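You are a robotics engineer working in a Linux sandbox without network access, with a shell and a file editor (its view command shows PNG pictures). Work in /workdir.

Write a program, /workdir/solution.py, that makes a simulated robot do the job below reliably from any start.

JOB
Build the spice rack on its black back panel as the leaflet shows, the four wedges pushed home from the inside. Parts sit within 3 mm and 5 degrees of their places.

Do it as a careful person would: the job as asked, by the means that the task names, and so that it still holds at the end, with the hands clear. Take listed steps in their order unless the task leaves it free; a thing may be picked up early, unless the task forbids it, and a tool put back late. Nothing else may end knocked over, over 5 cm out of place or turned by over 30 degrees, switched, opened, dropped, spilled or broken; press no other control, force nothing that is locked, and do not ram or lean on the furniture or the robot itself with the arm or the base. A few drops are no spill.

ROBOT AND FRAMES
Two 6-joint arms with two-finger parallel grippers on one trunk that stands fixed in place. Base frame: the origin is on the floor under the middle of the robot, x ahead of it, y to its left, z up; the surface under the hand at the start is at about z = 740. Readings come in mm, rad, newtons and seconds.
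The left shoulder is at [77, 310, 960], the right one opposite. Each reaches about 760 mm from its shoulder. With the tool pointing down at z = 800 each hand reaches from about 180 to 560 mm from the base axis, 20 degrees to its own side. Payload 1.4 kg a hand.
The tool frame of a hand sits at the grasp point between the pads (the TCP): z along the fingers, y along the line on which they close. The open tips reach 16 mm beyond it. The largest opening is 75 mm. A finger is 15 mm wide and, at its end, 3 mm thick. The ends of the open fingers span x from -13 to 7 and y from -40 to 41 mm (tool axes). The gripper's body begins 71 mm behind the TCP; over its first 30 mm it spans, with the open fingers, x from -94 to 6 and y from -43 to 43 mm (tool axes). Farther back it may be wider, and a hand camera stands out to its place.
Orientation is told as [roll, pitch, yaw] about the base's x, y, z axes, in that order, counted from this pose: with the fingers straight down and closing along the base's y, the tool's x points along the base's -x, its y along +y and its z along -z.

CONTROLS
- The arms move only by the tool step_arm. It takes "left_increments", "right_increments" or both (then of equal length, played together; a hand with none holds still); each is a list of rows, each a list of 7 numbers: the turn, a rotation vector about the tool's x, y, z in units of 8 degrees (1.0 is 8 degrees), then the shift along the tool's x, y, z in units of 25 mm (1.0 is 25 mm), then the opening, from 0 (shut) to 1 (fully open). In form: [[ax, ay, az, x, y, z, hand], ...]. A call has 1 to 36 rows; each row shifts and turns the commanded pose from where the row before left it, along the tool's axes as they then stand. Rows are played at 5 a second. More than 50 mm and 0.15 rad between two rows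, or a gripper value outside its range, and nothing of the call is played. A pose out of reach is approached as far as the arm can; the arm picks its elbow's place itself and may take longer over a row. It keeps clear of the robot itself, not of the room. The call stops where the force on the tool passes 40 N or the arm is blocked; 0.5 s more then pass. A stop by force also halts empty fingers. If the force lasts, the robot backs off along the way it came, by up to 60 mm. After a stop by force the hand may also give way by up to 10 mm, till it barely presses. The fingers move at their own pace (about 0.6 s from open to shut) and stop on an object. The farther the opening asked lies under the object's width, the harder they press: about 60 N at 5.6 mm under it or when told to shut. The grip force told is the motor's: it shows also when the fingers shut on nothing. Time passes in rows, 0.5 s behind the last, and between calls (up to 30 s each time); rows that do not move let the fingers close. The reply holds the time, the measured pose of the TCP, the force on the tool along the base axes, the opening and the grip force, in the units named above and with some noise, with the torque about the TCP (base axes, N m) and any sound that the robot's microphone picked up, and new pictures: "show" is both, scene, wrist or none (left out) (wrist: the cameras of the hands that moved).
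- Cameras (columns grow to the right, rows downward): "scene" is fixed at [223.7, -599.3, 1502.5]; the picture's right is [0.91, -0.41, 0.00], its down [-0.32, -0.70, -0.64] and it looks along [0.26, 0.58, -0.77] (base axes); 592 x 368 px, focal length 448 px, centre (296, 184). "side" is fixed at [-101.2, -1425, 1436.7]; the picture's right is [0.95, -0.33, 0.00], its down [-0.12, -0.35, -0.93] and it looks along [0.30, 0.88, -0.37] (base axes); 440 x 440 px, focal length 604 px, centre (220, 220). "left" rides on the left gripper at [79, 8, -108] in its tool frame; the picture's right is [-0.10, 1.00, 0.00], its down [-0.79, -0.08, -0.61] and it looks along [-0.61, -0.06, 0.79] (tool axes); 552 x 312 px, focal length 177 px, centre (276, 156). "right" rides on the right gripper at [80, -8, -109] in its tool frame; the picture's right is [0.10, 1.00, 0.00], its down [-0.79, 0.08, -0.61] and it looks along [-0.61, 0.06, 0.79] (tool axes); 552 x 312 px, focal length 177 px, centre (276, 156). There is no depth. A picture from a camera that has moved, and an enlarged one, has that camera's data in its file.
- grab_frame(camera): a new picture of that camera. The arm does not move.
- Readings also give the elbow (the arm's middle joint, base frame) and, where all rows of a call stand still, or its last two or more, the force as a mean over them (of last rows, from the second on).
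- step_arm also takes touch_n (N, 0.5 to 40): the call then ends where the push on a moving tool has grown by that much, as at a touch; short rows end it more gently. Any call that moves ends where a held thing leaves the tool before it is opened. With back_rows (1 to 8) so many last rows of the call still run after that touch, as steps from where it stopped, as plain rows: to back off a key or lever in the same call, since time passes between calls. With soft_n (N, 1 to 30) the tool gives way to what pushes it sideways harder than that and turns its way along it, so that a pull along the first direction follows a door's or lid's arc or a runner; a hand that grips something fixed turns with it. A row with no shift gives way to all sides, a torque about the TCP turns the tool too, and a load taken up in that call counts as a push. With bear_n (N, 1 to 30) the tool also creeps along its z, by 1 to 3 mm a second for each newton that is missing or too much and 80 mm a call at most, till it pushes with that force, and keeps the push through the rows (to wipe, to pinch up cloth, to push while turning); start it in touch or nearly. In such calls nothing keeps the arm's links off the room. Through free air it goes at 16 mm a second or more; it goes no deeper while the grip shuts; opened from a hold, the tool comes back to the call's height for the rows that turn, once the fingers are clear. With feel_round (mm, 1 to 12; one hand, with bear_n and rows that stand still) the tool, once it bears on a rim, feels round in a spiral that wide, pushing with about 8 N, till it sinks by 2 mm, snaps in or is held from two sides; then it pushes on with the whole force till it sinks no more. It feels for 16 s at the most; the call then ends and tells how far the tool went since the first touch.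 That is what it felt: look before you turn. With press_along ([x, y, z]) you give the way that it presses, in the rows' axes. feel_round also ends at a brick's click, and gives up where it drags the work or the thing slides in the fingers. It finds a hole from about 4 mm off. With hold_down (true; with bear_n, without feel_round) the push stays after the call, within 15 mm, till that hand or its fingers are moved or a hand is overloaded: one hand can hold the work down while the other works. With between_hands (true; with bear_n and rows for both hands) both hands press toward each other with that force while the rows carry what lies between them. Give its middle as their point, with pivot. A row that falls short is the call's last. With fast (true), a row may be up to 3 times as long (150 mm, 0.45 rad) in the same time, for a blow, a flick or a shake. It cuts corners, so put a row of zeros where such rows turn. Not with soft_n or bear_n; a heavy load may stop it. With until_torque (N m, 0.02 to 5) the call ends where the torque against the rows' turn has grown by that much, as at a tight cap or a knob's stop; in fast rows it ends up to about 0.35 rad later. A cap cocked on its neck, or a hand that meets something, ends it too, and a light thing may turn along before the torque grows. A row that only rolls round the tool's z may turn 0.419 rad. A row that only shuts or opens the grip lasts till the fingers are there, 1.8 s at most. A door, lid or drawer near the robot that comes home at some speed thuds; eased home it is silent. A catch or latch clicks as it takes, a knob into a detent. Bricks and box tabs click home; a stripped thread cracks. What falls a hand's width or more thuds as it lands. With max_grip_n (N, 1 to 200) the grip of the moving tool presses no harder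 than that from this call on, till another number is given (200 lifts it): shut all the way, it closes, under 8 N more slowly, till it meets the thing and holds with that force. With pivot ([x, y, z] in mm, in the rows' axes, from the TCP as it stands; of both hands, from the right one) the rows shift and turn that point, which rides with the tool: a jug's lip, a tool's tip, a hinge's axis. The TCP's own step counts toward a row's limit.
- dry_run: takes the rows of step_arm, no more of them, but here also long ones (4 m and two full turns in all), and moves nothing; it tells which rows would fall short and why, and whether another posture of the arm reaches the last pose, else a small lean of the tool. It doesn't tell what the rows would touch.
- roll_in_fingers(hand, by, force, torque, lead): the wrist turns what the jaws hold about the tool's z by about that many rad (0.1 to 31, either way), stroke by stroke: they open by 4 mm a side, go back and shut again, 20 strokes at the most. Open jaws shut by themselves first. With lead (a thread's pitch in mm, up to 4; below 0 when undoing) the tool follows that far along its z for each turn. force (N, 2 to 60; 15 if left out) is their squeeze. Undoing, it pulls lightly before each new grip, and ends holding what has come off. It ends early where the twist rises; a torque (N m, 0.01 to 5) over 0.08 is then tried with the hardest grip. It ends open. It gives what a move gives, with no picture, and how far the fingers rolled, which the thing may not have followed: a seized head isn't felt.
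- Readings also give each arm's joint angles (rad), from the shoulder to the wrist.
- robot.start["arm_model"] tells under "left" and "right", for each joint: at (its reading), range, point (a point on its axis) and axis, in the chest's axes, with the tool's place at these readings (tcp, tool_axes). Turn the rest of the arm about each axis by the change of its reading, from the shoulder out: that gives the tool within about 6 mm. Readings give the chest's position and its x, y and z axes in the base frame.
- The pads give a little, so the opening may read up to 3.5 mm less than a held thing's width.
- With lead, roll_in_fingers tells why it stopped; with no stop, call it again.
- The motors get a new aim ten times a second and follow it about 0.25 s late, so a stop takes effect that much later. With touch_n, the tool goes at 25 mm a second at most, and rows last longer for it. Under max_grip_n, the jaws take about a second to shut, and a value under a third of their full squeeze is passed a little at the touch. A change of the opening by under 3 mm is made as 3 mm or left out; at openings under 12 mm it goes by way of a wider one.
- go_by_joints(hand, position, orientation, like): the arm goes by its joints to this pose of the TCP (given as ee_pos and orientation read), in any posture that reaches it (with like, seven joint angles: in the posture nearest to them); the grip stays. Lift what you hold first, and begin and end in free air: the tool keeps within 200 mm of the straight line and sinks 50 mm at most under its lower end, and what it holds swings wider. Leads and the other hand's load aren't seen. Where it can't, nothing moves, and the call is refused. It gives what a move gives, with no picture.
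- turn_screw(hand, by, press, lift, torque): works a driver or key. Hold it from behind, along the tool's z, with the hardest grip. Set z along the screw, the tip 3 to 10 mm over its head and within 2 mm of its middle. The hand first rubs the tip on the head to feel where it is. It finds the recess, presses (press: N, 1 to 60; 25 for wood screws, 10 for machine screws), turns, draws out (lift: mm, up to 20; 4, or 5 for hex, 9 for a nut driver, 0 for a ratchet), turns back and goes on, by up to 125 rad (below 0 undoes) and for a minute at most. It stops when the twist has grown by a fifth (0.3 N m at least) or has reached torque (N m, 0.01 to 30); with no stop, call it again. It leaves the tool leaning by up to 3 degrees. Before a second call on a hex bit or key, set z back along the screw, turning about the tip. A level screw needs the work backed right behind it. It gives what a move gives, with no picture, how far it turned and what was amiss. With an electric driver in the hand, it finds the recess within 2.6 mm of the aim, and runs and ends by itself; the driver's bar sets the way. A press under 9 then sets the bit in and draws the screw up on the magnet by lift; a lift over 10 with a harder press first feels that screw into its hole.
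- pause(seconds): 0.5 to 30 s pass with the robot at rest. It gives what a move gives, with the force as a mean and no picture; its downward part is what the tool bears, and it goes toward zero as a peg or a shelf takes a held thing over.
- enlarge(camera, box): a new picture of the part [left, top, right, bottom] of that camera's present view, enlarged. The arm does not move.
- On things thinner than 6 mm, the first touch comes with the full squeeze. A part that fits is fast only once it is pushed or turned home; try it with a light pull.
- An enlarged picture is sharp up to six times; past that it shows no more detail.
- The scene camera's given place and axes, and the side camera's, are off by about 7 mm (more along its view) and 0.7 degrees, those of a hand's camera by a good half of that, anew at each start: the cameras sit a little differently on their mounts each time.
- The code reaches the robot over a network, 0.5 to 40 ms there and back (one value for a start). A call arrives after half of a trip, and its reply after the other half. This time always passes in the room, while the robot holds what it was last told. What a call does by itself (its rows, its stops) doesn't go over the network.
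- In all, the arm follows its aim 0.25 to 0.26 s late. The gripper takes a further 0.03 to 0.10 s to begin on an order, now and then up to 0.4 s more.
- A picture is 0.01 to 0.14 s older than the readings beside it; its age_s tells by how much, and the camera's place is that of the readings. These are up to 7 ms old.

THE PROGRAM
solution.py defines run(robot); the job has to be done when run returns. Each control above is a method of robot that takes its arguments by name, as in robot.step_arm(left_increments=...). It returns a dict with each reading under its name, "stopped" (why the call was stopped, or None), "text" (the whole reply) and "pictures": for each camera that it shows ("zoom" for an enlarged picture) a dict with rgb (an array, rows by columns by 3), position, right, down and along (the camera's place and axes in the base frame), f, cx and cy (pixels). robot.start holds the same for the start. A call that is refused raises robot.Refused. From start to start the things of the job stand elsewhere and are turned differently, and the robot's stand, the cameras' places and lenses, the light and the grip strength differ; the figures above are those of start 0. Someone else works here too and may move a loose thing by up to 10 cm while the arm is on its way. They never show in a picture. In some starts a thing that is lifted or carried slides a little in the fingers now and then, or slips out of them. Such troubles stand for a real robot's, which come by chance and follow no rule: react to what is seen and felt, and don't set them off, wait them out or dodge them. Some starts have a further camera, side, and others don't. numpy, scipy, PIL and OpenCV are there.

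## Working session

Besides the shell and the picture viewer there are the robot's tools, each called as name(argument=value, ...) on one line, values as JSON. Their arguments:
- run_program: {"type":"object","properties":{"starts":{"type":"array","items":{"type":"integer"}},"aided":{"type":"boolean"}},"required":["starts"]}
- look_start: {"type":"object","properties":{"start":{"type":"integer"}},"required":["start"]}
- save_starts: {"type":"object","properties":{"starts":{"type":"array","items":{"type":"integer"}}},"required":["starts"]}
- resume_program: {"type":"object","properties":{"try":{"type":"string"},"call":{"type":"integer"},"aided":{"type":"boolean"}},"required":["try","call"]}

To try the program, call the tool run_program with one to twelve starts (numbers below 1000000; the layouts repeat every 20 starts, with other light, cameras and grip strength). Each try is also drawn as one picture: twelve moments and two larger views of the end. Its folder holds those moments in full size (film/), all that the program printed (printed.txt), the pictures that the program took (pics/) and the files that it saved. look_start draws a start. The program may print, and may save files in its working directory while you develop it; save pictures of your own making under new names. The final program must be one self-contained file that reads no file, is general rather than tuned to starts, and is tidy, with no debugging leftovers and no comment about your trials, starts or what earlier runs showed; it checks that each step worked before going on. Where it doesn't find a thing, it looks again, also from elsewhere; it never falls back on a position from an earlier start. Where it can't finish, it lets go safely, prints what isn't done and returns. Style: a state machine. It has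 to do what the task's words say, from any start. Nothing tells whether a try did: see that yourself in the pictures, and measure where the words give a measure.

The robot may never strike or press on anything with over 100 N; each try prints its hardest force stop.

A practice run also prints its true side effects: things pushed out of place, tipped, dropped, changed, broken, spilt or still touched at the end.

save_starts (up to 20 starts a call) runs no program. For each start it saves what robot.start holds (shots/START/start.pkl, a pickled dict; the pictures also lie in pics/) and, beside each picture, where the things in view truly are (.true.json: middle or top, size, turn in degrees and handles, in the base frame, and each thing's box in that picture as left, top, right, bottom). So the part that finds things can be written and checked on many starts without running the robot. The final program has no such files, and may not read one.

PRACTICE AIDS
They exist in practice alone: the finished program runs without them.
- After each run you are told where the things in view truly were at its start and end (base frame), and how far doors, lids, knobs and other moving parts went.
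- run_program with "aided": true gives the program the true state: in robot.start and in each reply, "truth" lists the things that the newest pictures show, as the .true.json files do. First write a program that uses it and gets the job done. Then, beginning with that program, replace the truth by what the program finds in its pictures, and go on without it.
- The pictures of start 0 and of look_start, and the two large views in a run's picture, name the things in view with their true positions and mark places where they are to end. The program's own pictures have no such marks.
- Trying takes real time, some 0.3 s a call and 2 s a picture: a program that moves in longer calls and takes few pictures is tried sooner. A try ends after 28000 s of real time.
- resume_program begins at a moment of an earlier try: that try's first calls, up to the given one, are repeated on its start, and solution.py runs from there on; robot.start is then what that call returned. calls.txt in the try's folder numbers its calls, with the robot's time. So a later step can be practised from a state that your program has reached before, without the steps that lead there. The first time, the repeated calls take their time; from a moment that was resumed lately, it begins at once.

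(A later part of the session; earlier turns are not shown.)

run_program(starts=[50,40,41,42,44,45])

```text
start 50: the program ran to its end; ended at 619 s after 846 calls; force stops 0; side effects: spice wedge is still touched; picture: runs/031_start50/film.png
truly, at the start (base frame, mm): spice rack back middle [382.0, -19.0, 746.0], turned -89.0 degrees; birch side panel middle [400.0, 210.0, 795.0], turned 0.0 degrees; white shelf strip middle [400.0, -215.0, 776.0], turned 0.0 degrees; oak guard rail middle [226.0, 82.0, 744.0], turned -95.0 degrees; walnut wedge middle [501.0, 310.0, 751.0], turned -164.0 degrees; walnut wedge middle [210.0, 279.0, 751.0], turned 101.0 degrees; birch side panel middle [400.0, 155.0, 795.0], turned 0.0 degrees; white shelf strip middle [400.0, -270.0, 776.0], turned 0.0 degrees; oak guard rail middle [218.0, -194.0, 744.0], turned -96.0 degrees; walnut wedge middle [317.0, -353.0, 751.0], turned 88.0 degrees; walnut wedge middle [519.0, -359.0, 751.0], turned -128.0 degrees; black divider middle [400.0, 265.0, 776.0], turned 0.0 degrees; leaflet middle [643.0, 41.0, 873.0], turned -92.0 degrees; white rocker switch middle [340.0, 510.0, 760.0], turned -90.0 degrees; green rocker switch middle [260.0, 510.0, 760.0], turned -90.0 degrees
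truly, at the end (base frame, mm): spice rack back middle [382.0, -18.0, 746.0], turned -89.0 degrees; birch side panel middle [378.0, 81.0, 801.0], turned 1.0 degrees; white shelf strip middle [396.0, -19.0, 788.0], turned 92.0 degrees; oak guard rail middle [349.0, -20.0, 822.0], turned -88.0 degrees; walnut wedge middle [345.0, 55.0, 843.0], turned 86.0 degrees; walnut wedge middle [210.0, 279.0, 751.0], turned 101.0 degrees; birch side panel middle [384.0, -119.0, 790.0], turned 1.0 degrees; white shelf strip middle [306.0, -21.0, 788.0], turned 92.0 degrees; oak guard rail middle [439.0, -19.0, 822.0], turned -88.0 degrees; walnut wedge middle [352.0, -121.0, 832.0], turned -89.0 degrees; walnut wedge middle [519.0, -359.0, 751.0], turned -128.0 degrees; black divider middle [351.0, -20.0, 787.0], turned 1.0 degrees; leaflet middle [643.0, 41.0, 873.0], turned -92.0 degrees; green plug middle [282.0, -521.0, 747.0], turned 0.0 degrees; green plug middle [327.0, -521.0, 747.0], turned 0.0 degrees; blue plug middle [242.0, -521.0, 747.0], turned 0.0 degrees
back_offs 1 sways 4
Setback: the left arm fell short
END c846 8 mounted; real 22 min cpu 163 s

start 40: the program ran to its end; ended at 754 s after 1099 calls; force stops 0; side effects: spice wedge is still touched; picture: runs/031_start40/film.png
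truly, at the start (base frame, mm): spice rack back middle [499.0, -40.0, 746.0], turned -95.0 degrees; birch side panel middle [500.0, 210.0, 795.0], turned 0.0 degrees; white shelf strip middle [500.0, -215.0, 776.0], turned 0.0 degrees; oak guard rail middle [328.0, 114.0, 744.0], turned 103.0 degrees; walnut wedge middle [645.0, 256.0, 751.0], turned 160.0 degrees; walnut wedge middle [620.0, 310.0, 751.0], turned -15.0 degrees; birch side panel middle [500.0, 155.0, 795.0], turned 0.0 degrees; white shelf strip middle [500.0, -270.0, 776.0], turned 0.0 degrees; oak guard rail middle [309.0, -202.0, 744.0], turned -82.0 degrees; walnut wedge middle [488.0, -335.0, 751.0], turned -18.0 degrees; walnut wedge middle [647.0, -79.0, 751.0], turned 67.0 degrees; black divider middle [500.0, 265.0, 776.0], turned 0.0 degrees; green rocker switch middle [360.0, 510.0, 760.0], turned -90.0 degrees; white rocker switch middle [440.0, 510.0, 760.0], turned -90.0 degrees; clear fuse cover middle [335.0, 630.0, 752.0], turned -90.0 degrees; yellow rocker switch middle [520.0, 510.0, 760.0], turned -90.0 degrees
truly, at the end (base frame, mm): spice rack back middle [422.0, -40.0, 746.0], turned -93.0 degrees; birch side panel middle [428.0, 60.0, 790.0], turned -3.0 degrees; white shelf strip middle [437.0, -41.0, 782.0], turned 87.0 degrees; oak guard rail middle [480.0, -43.0, 816.0], turned 87.0 degrees; walnut wedge middle [645.0, 256.0, 751.0], turned 160.0 degrees; walnut wedge middle [387.0, -97.0, 857.0], turned -93.0 degrees; birch side panel middle [417.0, -140.0, 790.0], turned -3.0 degrees; white shelf strip middle [348.0, -36.0, 782.0], turned 87.0 degrees; oak guard rail middle [390.0, -38.0, 816.0], turned -93.0 degrees; walnut wedge middle [488.0, -335.0, 751.0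], turned -18.0 degrees; walnut wedge middle [647.0, -79.0, 751.0], turned 67.0 degrees; black divider middle [393.0, -38.0, 782.0], turned -3.0 degrees; blue plug middle [297.0, -521.0, 747.0], turned 0.0 degrees; blue plug middle [342.0, -521.0, 747.0], turned 0.0 degrees; green plug middle [382.0, -521.0, 747.0], turned 0.0 degrees; green plug middle [427.0, -521.0, 747.0], turned 0.0 degrees
back_offs 4 sways 8
Setback: a wedge cannot be made out in the fingers
END c1099 7 mounted; real 28 min cpu 227 s

start 41: the program ran to its end; ended at 753 s after 963 calls; force stops 0; side effects: spice rail is still touched; picture: runs/031_start41/film.png
truly, at the start (base frame, mm): spice rack back middle [518.0, -74.0, 746.0], turned -112.0 degrees; birch side panel middle [500.0, 160.0, 795.0], turned 0.0 degrees; white shelf strip middle [500.0, -265.0, 776.0], turned 0.0 degrees; oak guard rail middle [296.0, 80.0, 744.0], turned -89.0 degrees; walnut wedge middle [373.0, 225.0, 751.0], turned -143.0 degrees; walnut wedge middle [695.0, 181.0, 751.0], turned -15.0 degrees; birch side panel middle [500.0, 105.0, 795.0], turned 0.0 degrees; white shelf strip middle [500.0, -320.0, 776.0], turned 0.0 degrees; oak guard rail middle [320.0, -203.0, 744.0], turned -79.0 degrees; walnut wedge middle [438.0, -394.0, 751.0], turned -154.0 degrees; walnut wedge middle [341.0, -378.0, 751.0], turned -169.0 degrees; black divider middle [500.0, 215.0, 776.0], turned 0.0 degrees; green rocker switch middle [360.0, 460.0, 760.0], turned -90.0 degrees; blue plug middle [342.0, -571.0, 747.0], turned 0.0 degrees; blue plug middle [297.0, -571.0, 747.0], turned 0.0 degrees; green plug middle [382.0, -571.0, 747.0], turned 0.0 degrees
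truly, at the end (base frame, mm): spice rack back middle [419.0, -84.0, 746.0], turned -91.0 degrees; birch side panel middle [421.0, 17.0, 790.0], turned -1.0 degrees; white shelf strip middle [434.0, -83.0, 782.0], turned 89.0 degrees; oak guard rail middle [410.0, 290.0, 744.0], turned 0.0 degrees; walnut wedge middle [373.0, 225.0, 751.0], turned -143.0 degrees; walnut wedge middle [695.0, 181.0, 751.0], turned -15.0 degrees; birch side panel middle [418.0, -183.0, 790.0], turned -1.0 degrees; white shelf strip middle [345.0, -82.0, 782.0], turned 89.0 degrees; oak guard rail middle [388.0, -79.0, 864.0], turned -91.0 degrees; walnut wedge middle [438.0, -394.0, 751.0], turned -154.0 degrees; walnut wedge middle [341.0, -378.0, 751.0], turned -169.0 degrees; black divider middle [390.0, -83.0, 782.0], turned -1.0 degrees; leaflet middle [777.0, -71.0, 873.0], turned -90.0 degrees
back_offs 5 sways 9
Setback: the right arm fell short
Setback: a wedge cannot be found
Setback: a rail does not go in
END c963 5 mounted; real 27 min cpu 198 s

start 42: the program ran to its end; ended at 310 s after 239 calls; force stops 0; side effects: none; picture: runs/031_start42/film.png
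truly, at the start (base frame, mm): spice rack back middle [530.0, -10.0, 746.0], turned 93.0 degrees; birch side panel middle [500.0, 210.0, 795.0], turned 0.0 degrees; white shelf strip middle [500.0, -215.0, 776.0], turned 0.0 degrees; oak guard rail middle [321.0, 122.0, 744.0], turned -104.0 degrees; walnut wedge middle [384.0, 324.0, 751.0], turned 114.0 degrees; walnut wedge middle [667.0, 199.0, 751.0], turned -18.0 degrees; birch side panel middle [500.0, 155.0, 795.0], turned 0.0 degrees; white shelf strip middle [500.0, -270.0, 776.0], turned 0.0 degrees; oak guard rail middle [318.0, -216.0, 744.0], turned 86.0 degrees; walnut wedge middle [303.0, -388.0, 751.0], turned -104.0 degrees; walnut wedge middle [385.0, -374.0, 751.0], turned 50.0 degrees; black divider middle [500.0, 265.0, 776.0], turned 0.0 degrees
truly, at the end (base frame, mm): spice rack back middle [412.0, 2.0, 746.0], turned 91.0 degrees; birch side panel middle [411.0, 18.0, 801.0], turned -74.0 degrees; white shelf strip middle [500.0, -215.0, 776.0], turned 0.0 degrees; oak guard rail middle [580.0, -361.0, 744.0], turned -165.0 degrees; walnut wedge middle [384.0, 324.0, 751.0], turned 114.0 degrees; walnut wedge middle [667.0, 199.0, 751.0], turned -18.0 degrees; birch side panel middle [500.0, 155.0, 795.0], turned 0.0 degrees; white shelf strip middle [500.0, -270.0, 776.0], turned 0.0 degrees; oak guard rail middle [560.0, 335.0, 744.0], turned -180.0 degrees; walnut wedge middle [303.0, -388.0, 751.0], turned -104.0 degrees; walnut wedge middle [385.0, -374.0, 751.0], turned 50.0 degrees; black divider middle [500.0, 265.0, 776.0], turned 0.0 degrees; blue plug middle [297.0, -521.0, 747.0], turned 0.0 degrees; blue plug middle [342.0, -521.0, 747.0], turned 0.0 degrees; green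 plug middle [382.0, -521.0, 747.0], turned 0.0 degrees; green plug middle [427.0, -521.0, 747.0], turned 0.0 degrees
back_offs 0 sways 0
Setback: the back panel is not where it was drawn to
Setback: the back panel cannot be reached
Setback: the left arm cannot get to where it is needed
END c239 0 mounted; real 6 min cpu 84 s

start 44: the program ran to its end; ended at 559 s after 659 calls; force stops 0; side effects: spice rail is still touched; picture: runs/031_start44/film.png
truly, at the start (base frame, mm): spice rack back middle [526.0, -18.0, 746.0], turned -86.0 degrees; birch side panel middle [500.0, 210.0, 795.0], turned 0.0 degrees; white shelf strip middle [500.0, -215.0, 776.0], turned 0.0 degrees; oak guard rail middle [312.0, 116.0, 744.0], turned -102.0 degrees; walnut wedge middle [659.0, 339.0, 751.0], turned 7.0 degrees; walnut wedge middle [530.0, 345.0, 751.0], turned -93.0 degrees; birch side panel middle [500.0, 155.0, 795.0], turned 0.0 degrees; white shelf strip middle [500.0, -270.0, 776.0], turned 0.0 degrees; oak guard rail middle [341.0, -267.0, 744.0], turned 91.0 degrees; walnut wedge middle [391.0, 4.0, 751.0], turned -93.0 degrees; walnut wedge middle [639.0, -181.0, 751.0], turned 172.0 degrees; black divider middle [500.0, 265.0, 776.0], turned 0.0 degrees; green rocker switch middle [360.0, 510.0, 760.0], turned -90.0 degrees; clear fuse cover middle [335.0, 630.0, 752.0], turned -90.0 degrees; white rocker switch middle [440.0, 510.0, 760.0], turned -90.0 degrees; switch panel fascia middle [470.0, 720.0, 782.0], turned -90.0 degrees
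truly, at the end (base frame, mm): spice rack back middle [417.0, -32.0, 746.0], turned -90.0 degrees; birch side panel middle [417.0, 68.0, 790.0], turned 0.0 degrees; white shelf strip middle [432.0, -32.0, 782.0], turned 90.0 degrees; oak guard rail middle [385.0, -25.0, 859.0], turned -90.0 degrees; walnut wedge middle [659.0, 339.0, 751.0], turned 7.0 degrees; walnut wedge middle [530.0, 345.0, 751.0], turned -93.0 degrees; birch side panel middle [417.0, -132.0, 790.0], turned 0.0 degrees; white shelf strip middle [342.0, -32.0, 782.0], turned 90.0 degrees; oak guard rail middle [310.0, -333.0, 744.0], turned -90.0 degrees; walnut wedge middle [301.0, 316.0, 751.0], turned -89.0 degrees; walnut wedge middle [639.0, -181.0, 751.0], turned 172.0 degrees; black divider middle [387.0, -32.0, 782.0], turned 0.0 degrees; blue plug middle [297.0, -521.0, 747.0], turned 0.0 degrees; blue plug middle [342.0, -521.0, 747.0], turned 0.0 degrees; green plug middle [382.0, -521.0, 747.0], turned 0.0 degrees; green plug middle [427.0, -521.0, 747.0], turned 0.0 degrees
back_offs 0 sways 0
Setback: a rail cannot be made out in the fingers
END c659 5 mounted; real 15 min cpu 120 s

start 45: the program ran to its end; ended at 19543 s after 23901 calls; force stops 0; side effects: none; picture: runs/031_start45/film.png
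truly, at the start (base frame, mm): spice rack back middle [491.0, -22.0, 746.0], turned 96.0 degrees; birch side panel middle [500.0, 210.0, 795.0], turned 0.0 degrees; white shelf strip middle [500.0, -215.0, 776.0], turned 0.0 degrees; oak guard rail middle [297.0, 85.0, 744.0], turned 79.0 degrees; walnut wedge middle [708.0, 268.0, 751.0], turned 7.0 degrees; walnut wedge middle [681.0, 360.0, 751.0], turned 63.0 degrees; birch side panel middle [500.0, 155.0, 795.0], turned 0.0 degrees; white shelf strip middle [500.0, -270.0, 776.0], turned 0.0 degrees; oak guard rail middle [300.0, -285.0, 744.0], turned -104.0 degrees; walnut wedge middle [635.0, -60.0, 751.0], turned 114.0 degrees; walnut wedge middle [512.0, -328.0, 751.0], turned -145.0 degrees; black divider middle [500.0, 265.0, 776.0], turned 0.0 degrees; green rocker switch middle [360.0, 510.0, 760.0], turned -90.0 degrees; white rocker switch middle [440.0, 510.0, 760.0], turned -90.0 degrees; yellow rocker switch middle [520.0, 510.0, 760.0], turned -90.0 degrees
truly, at the end (base frame, mm): spice rack back middle [416.0, 3.0, 746.0], turned 89.0 degrees; birch side panel middle [419.0, -9.0, 801.0], turned -99.0 degrees; white shelf strip middle [500.0, -215.0, 776.0], turned 0.0 degrees; oak guard rail middle [437.0, 337.0, 744.0], turned 180.0 degrees; walnut wedge middle [708.0, 268.0, 751.0], turned 7.0 degrees; walnut wedge middle [681.0, 360.0, 751.0], turned 63.0 degrees; birch side panel middle [500.0, 155.0, 795.0], turned 0.0 degrees; white shelf strip middle [500.0, -270.0, 776.0], turned 0.0 degrees; oak guard rail middle [418.0, -421.0, 744.0], turned -165.0 degrees; walnut wedge middle [280.0, -39.0, 751.0], turned 90.0 degrees; walnut wedge middle [512.0, -328.0, 751.0], turned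 -145.0 degrees; black divider middle [500.0, 265.0, 776.0], turned 0.0 degrees; green rocker switch middle [360.0, 510.0, 760.0], turned -90.0 degrees; white rocker switch middle [440.0, 510.0, 760.0], turned -90.0 degrees; leaflet middle [764.0, -42.0, 873.0], turned -90.0 degrees; yellow rocker switch middle [520.0, 510.0, 760.0], turned -90.0 degrees
back_offs 0 sways 0
Setback: the back panel is not where it was drawn to
Setback: the back panel is not where it was drawn to
Setback: a back panel is not where it was
END c23901 0 mounted; real 336 min cpu 4064 s
```

```bash
cd /workdir; ls; wc -l src/*.py
```

```text
__pycache__
dev.py
devrun.py
ed.py
exp1.py
exp2.py
fing.py
fing2.py
geo.py
job0.py
kcal.pkl
kcal.py
kcal2.py
kin.py
lay.py
lib0.py
mock.py
pics
plan_all.py
rect.py
runs
sheet.py
shots
show.py
solution.py
src
src_030
start0
sv.py
t1.py
t2.py
t3.py
t4.py
t5.py
t6.py
v
whole.py
  214 src/a_geom.py
  298 src/b_fit.py
  324 src/c_arm.py
  228 src/d_plan.py
  219 src/e_work.py
  232 src/f_survey.py
  394 src/g_job.py
 1909 total
```

```bash
cd /workdir; cat src/a_geom.py src/b_fit.py
```

```text
import collections
import contextlib
import itertools

import cv2
import numpy as np
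from scipy.spatial import ConvexHull
from scipy.spatial.transform import Rotation

# ---------------------------------------------------------------- poses


def rot(axis, degrees):
    """Pose that turns about the x, y or z axis."""
    return pose(R=Rotation.from_euler(axis, degrees, degrees=True).as_matrix())


def shift(x=0.0, y=0.0, z=0.0):
    return pose([x, y, z])


def pose(p=(0.0, 0.0, 0.0), R=np.eye(3)):
    T = np.eye(4)
    T[:3, :3], T[:3, 3] = R, p
    return T


def squared(R):
    """The rotation nearest to a rounded one."""
    return Rotation.from_matrix(R).as_matrix()


def inv(T):
    return pose(-T[:3, :3].T @ T[:3, 3], T[:3, :3].T)


def apply(T, points):
    return np.asarray(points, float) @ T[:3, :3].T + T[:3, 3]


def turn_of(R):
    return cv2.Rodrigues(np.ascontiguousarray(R[:3, :3]))[0].ravel()


def from_turn(v):
    return cv2.Rodrigues(np.asarray(v, float))[0]


def from_vector(v):
    """Pose from a shift and a rotation vector."""
    return pose(v[:3], from_turn(v[3:]))


def to_vector(T):
    return np.r_[T[:3, 3], Rotation.from_matrix(T[:3, :3]).as_rotvec()]


def adjoint(T):
    """Carries a small shift and turn from the frame at pose T into the frame that T is given in."""
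    R = T[:3, :3]
    return np.block([[R, np.cross(np.eye(3), T[:3, 3]) @ R], [np.zeros((3, 3)), R]])


def yaw_of(T):
    return np.degrees(np.arctan2(T[1, 0], T[0, 0]))


def wrap(degrees):
    return (degrees + 180.0) % 360.0 - 180.0


def spread(mm, degrees):
    """Covariance of a pose from standard deviations along and about its own axes."""
    return np.diag(np.r_[np.broadcast_to(mm, 3), np.radians(np.broadcast_to(degrees, 3))] ** 2 + 1e-12)


def levelled(T, z):
    """The pose stood upright at a height."""
    return shift(T[0, 3], T[1, 3], z) @ rot("z", yaw_of(T))


class Setback(Exception):
    """A step did not work; the job has to look at how things stand now."""


class OutOfReach(Setback):
    """An arm fell short of a pose that it was sent to."""


DOWN = rot("y", 180)

# ---------------------------------------------------------------- the kit

BENCH_Z = 740.0
BENCH, PLY, NAVY, BIRCH, WHITE, OAK, WALNUT, UNKNOWN = range(8)


def box(u0, u1, v0, v1):
    return [(u0, v0), (u1, v0), (u1, v1), (u0, v1)]


def rounded(half_u, half_v, r):
    points = []
    for k, (su, sv) in enumerate([(1, 1), (-1, 1), (-1, -1), (1, -1)]):
        for a in np.radians(90 * k + np.linspace(0, 90, 4)):
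            points.append((su * (half_u - r) + r * np.cos(a), sv * (half_v - r) + r * np.sin(a)))
    return points


def notch(u, width, mouth, floor, bevel, way):
    """Outline of a slot with a bevelled mouth, for an outline that runs along u in the given way."""
    half, inward = way * width / 2, np.sign(floor - mouth) * bevel
    return [(u - half - way * bevel, mouth), (u - half, mouth + inward), (u - half, floor),
            (u + half, floor), (u + half, mouth + inward), (u + half + way * bevel, mouth)]


def tongue(u, width, root, tip, bevel, way):
    """Outline of a tab or tenon with a bevelled tip."""
    half, back = way * width / 2, np.sign(root - tip) * bevel
    return [(u - half, root), (u - half, tip + back), (u - half + way * bevel, tip),
            (u + half - way * bevel, tip), (u + half, tip + back), (u + half, root)]


class Board:
    """A flat cut-out. Its frame sits in the middle of its bounding box, x along its length;
    an upright board has its thickness along y, a lying one along z."""

    def __init__(self, outline, holes, thickness, upright, face, rim=PLY):
        loops = [np.array(outline, float)] + [np.array(h, float)[::-1] for h in holes]
        low, high = loops[0].min(0), loops[0].max(0)
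        self.loops = [loop - (low + high) / 2 for loop in loops]
        self.half = np.r_[(high - low) / 2, thickness / 2]
        self.plane = rot("x", 90) if upright else np.eye(4)
        self.size = np.abs(self.plane[:3, :3] @ self.half) * 2
        self.face, self.rim = face, rim
        self.start = np.vstack(self.loops)
        self.run = np.vstack([np.roll(loop, -1, 0) - loop for loop in self.loops])
        self.edges = self._edges()
        self.skin = self._skin(max(self.size) / 30 + 1.5)

    def _edges(self):
        """Rows of (start, end, outward direction) for every convex edge."""
        edges, w = [], self.half[2]
        for loop in self.loops:
            for before, a, b in zip(np.roll(loop, 1, 0), loop, np.roll(loop, -1, 0)):
                t0, t1 = (a - before) / np.hypot(*(a - before)), (b - a) / np.hypot(*(b - a))
                for side in (-1, 1):
                    edges.append([[*a, side * w], [*b, side * w], [t1[1], -t1[0], side]])
                if t0[0] * t1[1] - t0[1] * t1[0] > 0.3:
                    edges.append([[*a, -w], [*a, w], [t0[1] + t1[1], -t0[0] - t1[0], 0]])
        return np.array(edges) @ self.plane[:3, :3].T

    def _skin(self, pitch):
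        """Points all over the surface."""
        on_rim = [a + run * s for a, run in zip(self.start, self.run)
                  for s in np.linspace(0, 1, int(2 * np.hypot(*run) / pitch) + 1, endpoint=False)]
        grid = np.stack(np.meshgrid(*[np.arange(-h + pitch / 2, h, pitch) for h in self.half[:2]]), -1).reshape(-1, 2)
        flat = np.vstack([on_rim, grid[self.contains(grid)]])
        return apply(self.plane, np.vstack([np.c_[flat, np.full(len(flat), w)] for w in (-self.half[2], self.half[2])]))

    def corners(self):
        return np.array([[a, b, c] for a in (-1, 1) for b in (-1, 1) for c in (-1, 1)]) * self.size / 2

    def contains(self, uv):
        rise = uv[:, 1:2] - self.start[:, 1]
        along = rise / np.where(self.run[:, 1] == 0, 1e-12, self.run[:, 1])
        crossed = (along >= 0) & (along < 1) & (self.start[:, 0] + along * self.run[:, 0] > uv[:, 0:1])
        return crossed.sum(1) % 2 == 1

    def cast(self, T, origin, rays):
        """Where rays from one origin first meet the board at pose T: ray parameter and material."""
        back = inv(T @ self.plane)
        o, d = apply(back, origin), rays @ back[:3, :3].T + 1e-12
        t0, t1 = (-self.half - o) / d, (self.half - o) / d
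        near = np.flatnonzero(np.maximum(np.minimum(t0, t1).max(1), 0) <= np.maximum(t0, t1).min(1))
        hit, material = np.full(len(rays), np.inf), np.full(len(rays), self.rim)
        if len(near):
            d, cap = d[near], np.minimum(t0, t1)[near, 2]
            cap = np.where((cap > 0) & self.contains(o[:2] + cap[:, None] * d[:, :2]), cap, np.inf)
            gap = self.start - o[:2]
            det = d[:, :1] * self.run[:, 1] - d[:, 1:2] * self.run[:, 0] + 1e-12
            t = (gap[:, 0] * self.run[:, 1] - gap[:, 1] * self.run[:, 0]) / det
            s = (gap[:, 0] * d[:, 1:2] - gap[:, 1] * d[:, :1]) / det
            on_wall = (t > 0) & (s >= 0) & (s <= 1) & (np.abs(o[2] + t * d[:, 2:]) <= self.half[2])
            wall = np.where(on_wall, t, np.inf).min(1)
            hit[near] = np.minimum(cap, wall)
            material[near] = np.where(cap <= wall, self.face, self.rim)
        return hit, material


SIDE_X, SHELF_Y, RAIL_Y = 100.0, (-75.0, 15.0), (-32.0, 58.0)
TABS = ((-40.0, 40.0), (57.0, 24.0))

BACK = Board(rounded(130, 100, 8),
             [box(x - 6.3, x + 6.3, y - w / 2 - 0.3, y + w / 2 + 0.3) for x in (-SIDE_X, SIDE_X) for y, w in TABS],
             12, False, NAVY)
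SIDE = Board([(-95, 11.5)] + tongue(*TABS[0], 11.5, 0, 1, 1) + tongue(*TABS[1], 11.5, 0, 1, 1)
             + [(95, 11.5), (95, 59.5), (91.5, 68), (83, 71.5)]
             + tongue(RAIL_Y[1], 22, 71.5, 98, 3, -1) + notch(SHELF_Y[1], 9.6, 71.5, 41.3, 1.5, -1)
             + tongue(RAIL_Y[0], 22, 71.5, 98, 3, -1) + notch(SHELF_Y[0], 9.6, 71.5, 41.3, 1.5, -1) + [(-95, 71.5)],
             [box(y - 4.8, y + 4.8, 80.2, 88.8) for y in RAIL_Y], 12, True, BIRCH)
SHELF = Board([(-122, 0)] + notch(-SIDE_X, 12.6, 0, 30.2, 1.5, 1) + notch(SIDE_X, 12.6, 0, 30.2, 1.5, 1)
              + [(122, 0), (122, 56), (118, 60)] + notch(0, 9.6, 60, 29.8, 1.5, -1) + [(-118, 60), (-122, 56)],
              [], 9, True, WHITE)
DIVIDER = Board([(-61, 0)] + notch(-45, 9.6, 0, 30.2, 1.5, 1) + notch(45, 9.6, 0, 30.2, 1.5, 1)
                + [(61, 0), (61, 56), (57, 60), (-57, 60), (-61, 56)], [], 9, True, NAVY)
RAIL = Board(rounded(127, 17, 6), [box(x - 6.3, x + 6.3, -11.3, 11.3) for x in (-SIDE_X, SIDE_X)], 9, False, OAK)
WEDGE = Board([(-23, 0), (22, 0), (23, 1), (23, 5.5), (6.5, 8), (-7, 8), (-7, 19), (-10, 22), (-20, 22), (-23, 19)],
              [], 9, True, WALNUT)
CLEAT = Board(box(-36, 36, 0, 22), [], 8, True, OAK, OAK)
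PLATE = Board(box(-74, 74, -22, 22), [], 6, False, OAK, OAK)
LEAFLET = Board(box(-210, 210, 0, 297), [], 20, True, WHITE, WHITE)
FIXTURES = (CLEAT, PLATE, LEAFLET)
NAMES = {BACK: "back panel", SIDE: "side panel", SHELF: "shelf", DIVIDER: "divider", RAIL: "rail", WEDGE: "wedge"}


# ---------------------------------------------------------------- fitting boards to pictures

# Log brightness and log red-to-blue ratio of each material, and how much light and shade vary them.
LOOK = np.array([[4.6, -0.5], [5.0, 0.25], [3.7, -0.45], [5.0, 0.3], [5.1, 0.0], [4.5, 0.85], [3.9, 0.8], [4.5, 0.0]])
LOOK_SPREAD = np.array([[0.3, 0.12], [0.45, 0.15], [0.45, 0.2], [0.35, 0.12], [0.35, 0.1], [0.3, 0.25],
                        [0.35, 0.3], [1.0, 0.5]])


class Node:
    """A frame that hangs on another one, or on the robot's base."""

    def __init__(self, local, parent=None, board=None):
        self.local, self.parent, self.board = local, parent, board

    @property
    def world(self):
        return self.local if self.parent is None else self.parent.world @ self.local

    def chain(self):
        return [self] + ([] if self.parent is None else self.parent.chain())

    def attach(self, parent):
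        self.local = self.world if parent is None else inv(parent.world) @ self.world
        self.parent = parent

    def move(self, step):
        self.local = self.local @ from_vector(step)


class Numbers:
    """Six unknown numbers that are not a pose."""

    def __init__(self, value=(0.0,) * 6):
        self.value = np.array(value, float)

    def move(self, step):
        self.value = self.value + step


class Belief:
    """Joint covariance of everything that is uncertain. What is not listed here counts as exact."""

    def __init__(self):
        self.nodes, self.cov = [], np.zeros((0, 0))

    def _rows(self, nodes):
        return np.array([6 * self.nodes.index(n) + k for n in nodes for k in range(6)], int)

    def of(self, *nodes):
        return self.cov[np.ix_(self._rows(nodes), self._rows(nodes))]

    def forget(self, node):
        if node in self.nodes:
            rows = self._rows([node])
            self.cov = np.delete(np.delete(self.cov, rows, 0), rows, 1)
            self.nodes.remove(node)

    def put(self, node, cov, sources=()):
        """Makes the node's error a fresh noise plus the errors of the sources times their gains."""
        gain = np.zeros((6, len(self.cov)))
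        for source, matrix in sources:
            gain[:, self._rows([source])] += matrix
        cross = gain @ self.cov
        self.cov = np.block([[self.cov, cross.T], [cross, cross @ gain.T + cov]])
        self.nodes.append(node)
        if self.nodes.count(node) > 1:
            self.forget(node)

    def widen(self, node, cov):
        self.put(node, cov, [(node, np.eye(6))] if node in self.nodes else [])

    def absorb(self, fit):
        """Takes over a fit's result, and lets everything that is correlated with its nodes follow."""
        before = self.of(*fit.nodes)
        gain = np.linalg.solve(before, self.cov[self._rows(fit.nodes)]).T
        for node, step in zip(self.nodes, (gain @ fit.drift()).reshape(-1, 6)):
            if node not in fit.nodes:
                node.move(step)
        self.cov = self.cov - gain @ (before - fit.cov) @ gain.T
        self.cov = (self.cov + self.cov.T) / 2


class View:
    """A picture and the node of the camera that took it (x right, y down, z along the view)."""

    def __init__(self, picture, camera):
        self.camera = camera
        self.f, self.centre = picture["f"], np.array([picture["cx"], picture["cy"]]) - 0.5
        self.rgb = np.asarray(picture["rgb"])
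        self.size = np.array(self.rgb.shape[1::-1])
        self.smooth = cv2.GaussianBlur(self.rgb.astype(np.float32), (0, 0), 0.7)
        self.hidden = np.zeros(self.rgb.shape[:2], np.uint8)

    def hide(self, solids, border):
        """Marks what lies behind convex solids, given by their corners, as not to be looked at."""
        for corners in solids:
            corners = corners[apply(inv(self.camera.world), corners)[:, 2] > 5]
            if len(corners) < 3:
                continue
            hull = cv2.convexHull(np.clip(self.project(corners), -20000, 20000).astype(np.int32))
            cv2.fillConvexPoly(self.hidden, hull, 1)
            cv2.polylines(self.hidden, [hull], True, 1, int(2 * border) + 1)

    def box_round(self, points, most=4.0):
        """A box of the picture that holds the points, for enlarging by at most that factor."""
        pixels = np.clip(self.project(points), 0, self.size)
        half = np.clip(((np.ptp(pixels, axis=0) + 10) / self.size).max(), 1 / most, 1) * self.size / 2
        centre = np.clip((pixels.min(0) + pixels.max(0)) / 2, half, self.size - half)
        return np.r_[centre - half, centre + half].round().astype(int).tolist()

    def project(self, points):
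        p = apply(inv(self.camera.world), points)
        return self.centre + self.f * p[..., :2] / np.maximum(p[..., 2:], 1e-3)

    def rays(self, pixels):
        flat = (pixels - self.centre) / self.f
        return np.c_[flat, np.ones(len(flat))] @ self.camera.world[:3, :3].T

    def shows(self, pixels, margin=3):
        inside = ((pixels > margin) & (pixels < self.size - 1 - margin)).all(-1)
        at = np.clip(np.rint(pixels), 0, self.size - 1).astype(int)
        return inside & (self.hidden[at[..., 1], at[..., 0]] == 0)

    def colours_at(self, points):
        pixels = self.project(points)
        return self.smooth[tuple(np.rint(pixels[self.shows(pixels), ::-1]).astype(int).T)]

    def sample(self, pixels):
        pixels = pixels.astype(np.float32)
        return cv2.remap(self.smooth, pixels[..., 0], pixels[..., 1], cv2.INTER_LINEAR,
                         borderMode=cv2.BORDER_REPLICATE)


def colour(rgb):
    """Log brightness and log red-to-blue ratio."""
    return np.stack([np.log(rgb.mean(-1) + 15), np.log((rgb[..., 0] + 15) / (rgb[..., 2] + 15))], -1)


def cast(things, origin, rays):
    """First thing or bench that each ray meets: ray parameter and material."""
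    down = rays[:, 2] < -1e-6
    hit = np.where(down, (BENCH_Z - origin[2]) / np.where(down, rays[:, 2], -1), np.inf)
    material = np.where(down, BENCH, UNKNOWN)
    for thing in things:
        t, m = thing.board.cast(thing.world, origin, rays)
        material, hit = np.where(t < hit, m, material), np.minimum(t, hit)
    return hit, material


def edge_points(view, thing, things, spacing):
    """Points on the thing's visible edges: place, pixel, normal in the picture, materials at both sides, edge."""
    camera = view.camera.world
    to_camera = inv(camera) @ thing.world
    edges = thing.board.edges
    a, b = apply(to_camera, edges[:, 0]), apply(to_camera, edges[:, 1])
    index = np.flatnonzero(np.maximum(a[:, 2], b[:, 2]) > 25)
    a, b = a[index], b[index]
    for p, q in ((a, b), (b, a)):
        cut = p[:, 2] < 20
        p[cut] += (q[cut] - p[cut]) * ((20 - p[cut, 2]) / (q[cut, 2] - p[cut, 2]))[:, None]
    run = view.f * (b[:, :2] / b[:, 2:] - a[:, :2] / a[:, 2:])
    length = np.hypot(*run.T) + 1e-9
    count = np.where(length > 3.5, np.clip(np.rint(length / spacing), 1, 400), 0).astype(int)
    which = np.repeat(np.arange(len(a)), count)
    s = ((np.arange(len(which)) - np.repeat(np.cumsum(count) - count, count) + 0.5) / count[which])[:, None]
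    wa, wb = (1 - s) / a[which, 2:], s / b[which, 2:]
    points = apply(camera, (a[which] * wa + b[which] * wb) / (wa + wb))
    pixels = view.project(points)
    keep = view.shows(pixels)
    which, points, pixels = which[keep], points[keep], pixels[keep]
    sight = points + 0.05 * edges[index[which], 2] @ thing.world[:3, :3].T - camera[:3, 3]
    keep = (1 - cast(things, camera[:3, 3], sight)[0]) * np.linalg.norm(sight, axis=1) < 0.8
    which, points, pixels = which[keep], points[keep], pixels[keep]
    normals = run[which] @ np.array([[0, 1], [-1, 0]]) / length[which, None]
    beside = view.rays(np.vstack([pixels - 1.5 * normals, pixels + 1.5 * normals]))
    materials = cast(things, camera[:3, 3], beside)[1].reshape(2, -1).T
    return points, pixels, normals, materials, index[which]


def edge_candidates(view, pixels, normals, materials, reach, most=5):
    """The best colour steps along each normal: their offsets in pixels and their weights."""
    span = int(np.ceil(reach.max())) + 4
    offsets = np.arange(-span, span + 1.0)
    line = pixels[:, None] + offsets[:, None] * normals[:, None]
    across = normals[:, None, ::-1] * [1, -1]
    rgb = sum(view.sample(line + k * across) for k in (-1.5, 0, 1.5)) / 3
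    slope = np.zeros(rgb.shape[:2])
    slope[:, 1:-1] = np.linalg.norm(rgb[:, 2:] - rgb[:, :-2], axis=2)
    left, mid, right = slope[:, 2:-4], slope[:, 3:-3], slope[:, 4:-2]
    tone = colour(rgb)
    step = (tone[:, 5:-1] + tone[:, 6:] - tone[:, :-6] - tone[:, 1:-5]) / 2
    expected = LOOK[materials[:, 1]] - LOOK[materials[:, 0]]
    variance = (LOOK_SPREAD[materials] ** 2).sum(1) + (0.3 * expected) ** 2
    agreement = np.exp(-0.5 * ((step - 0.85 * expected[:, None]) ** 2 / variance[:, None]).sum(2))
    contrast = mid / (rgb[:, 3:-3].mean(2) + 40)
    weight = contrast ** 2 / (contrast ** 2 + 0.16 ** 2) * (0.03 + agreement)
    weight *= (mid > left) & (mid >= right) & (np.abs(offsets[3:-3]) <= reach[:, None] + 1)
    weight *= view.shows(line[:, 3:-3], 2)
    place = offsets[3:-3] + 0.5 * (left - right) / np.minimum(left - 2 * mid + right, -1e-6)
    best = np.argsort(-weight, axis=1)[:, :most]
    weight = np.take_along_axis(weight, best, 1)
    return np.where(weight > 0, np.take_along_axis(place, best, 1), 0.0), weight


class Fit:
    """Moves cameras and things within their covariances until the boards' edges lie on the pictures' edges."""

    OUTLIER = 0.04
    NOISE = 0.55

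    def __init__(self, belief, targets, things, views):
        self.targets, self.things = list(targets), list(dict.fromkeys(list(targets) + list(things)))
        chains = [n for end in self.targets + [v.camera for v in views] for n in end.chain()]
        self.nodes = [n for n in dict.fromkeys(chains) if n in belief.nodes]
        self.prior = [n.local.copy() for n in self.nodes]
        self.cov = belief.of(*self.nodes)
        self.information = np.linalg.inv(self.cov)
        self.found, self.count, self.score = {}, {}, 0.0

    def drift(self):
        return np.concatenate([to_vector(inv(T) @ n.local) for T, n in zip(self.prior, self.nodes)])

    def outline(self, view, thing, spacing):
        return edge_points(view, thing, self.things, spacing)

    def _jacobian(self, view, thing, points, normals):
        camera = view.camera.world
        p = apply(inv(camera), points)
        pull = np.c_[normals, -(normals * p[:, :2]).sum(1) / p[:, 2]] * (view.f / p[:, 2:]) @ camera[:3, :3].T
        J = np.zeros((len(points), 6 * len(self.nodes)))
        for k, node in enumerate(self.nodes):
            sign = (node in thing.chain()) - (node in view.camera.chain())
            if sign:
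                T = node.world
                J[:, 6 * k:6 * k + 3] = sign * pull @ T[:3, :3]
                J[:, 6 * k + 3:6 * k + 6] = sign * np.cross(points - T[:3, 3], pull) @ T[:3, :3]
        return J

    def _measure(self, views, spacing, reach):
        rows = []
        for view in views:
            for number, thing in enumerate(self.targets):
                points, pixels, normals, materials, edge = self.outline(view, thing, spacing)
                if len(points):
                    J = self._jacobian(view, thing, points, normals)
                    doubt = np.sqrt(((J @ self.cov) * J).sum(1))
                    offsets, weights = edge_candidates(view, pixels, normals, materials, np.clip(3 * doubt, 3, reach))
                    share = 1 / np.sqrt(1 + np.bincount(edge)[edge] * spacing / 60)
                    plain = (np.abs(np.diff(LOOK[materials], axis=1)) > 0.45).any((1, 2))
                    rows.append((J, offsets, weights, share, np.full(len(J), number), plain))
        return [np.concatenate(column) for column in zip(*rows)]

    def _match(self, moved, offsets, weights, blur):
        """For each hypothesis and point: the likelihood of the edge there and the offset that it suggests."""
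        near = weights * np.exp(-0.5 * ((offsets - moved[..., None]) / blur) ** 2)
        total = near.sum(-1)
        return total, (near * offsets).sum(-1) / (total + 1e-12)

    def step(self, views, spacing=6.0, reach=30.0, tries=1):
        """One round of measuring and moving; several tries start from draws of the present uncertainty."""
        rows = self._measure(views, spacing, reach)
        self.found, self.count = dict.fromkeys(self.targets, 0.0), dict.fromkeys(self.targets, 0)
        if not rows:
            return self
        J, offsets, weights, share, owner, plain = rows
        drift = self.drift()
        moves = np.random.default_rng(0).standard_normal((tries, len(drift))) @ np.linalg.cholesky(self.cov).T
        moves[0] = 0
        widest = np.clip(np.median(np.sqrt(((J @ self.cov) * J).sum(1))) / (1.5 if tries > 1 else 1), 1.0, reach / 4)
        for stage, blur in enumerate(np.r_[np.geomspace(widest, self.NOISE, 9), [self.NOISE] * 3]):
            total, aim = self._match(moves @ J.T, offsets, weights, blur)
            scores = np.log1p(total / self.OUTLIER) @ share
            scores -= 0.5 * (((moves + drift) @ self.information) * (moves + drift)).sum(1)
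            kept = np.argsort(-scores)[:max(min(tries, 4), int(tries * 0.6 ** stage))]
            weight = total[kept] / (total[kept] + self.OUTLIER * 3) * share / blur ** 2
            hessian = (J.T * weight[:, None]) @ J + self.information
            gradient = (weight * aim[kept]) @ J - self.information @ drift
            moves = np.linalg.solve(hessian, gradient[..., None])[..., 0]
        for node, step in zip(self.nodes, moves[0].reshape(-1, 6)):
            node.move(step)
        self.cov, self.score = np.linalg.inv(hessian[0]), scores.max()
        on_edge = self._match(J @ moves[0], offsets, weights, 0.9)[0] > 0.12
        for number, thing in enumerate(self.targets):
            mine = (owner == number) & plain
            self.count[thing] = int(mine.sum())
            self.found[thing] = float(on_edge[mine].mean()) if mine.any() else 0.0
        return self

    def loosen(self, factor):
        """Widens the uncertainty again, but not beyond what it was before the fit."""
        self.cov = np.linalg.inv(self.information + (np.linalg.inv(self.cov) - self.information) / factor ** 2)
        return self

    def undo(self):
        for node, T in zip(self.nodes, self.prior):
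            node.local = T.copy()
```

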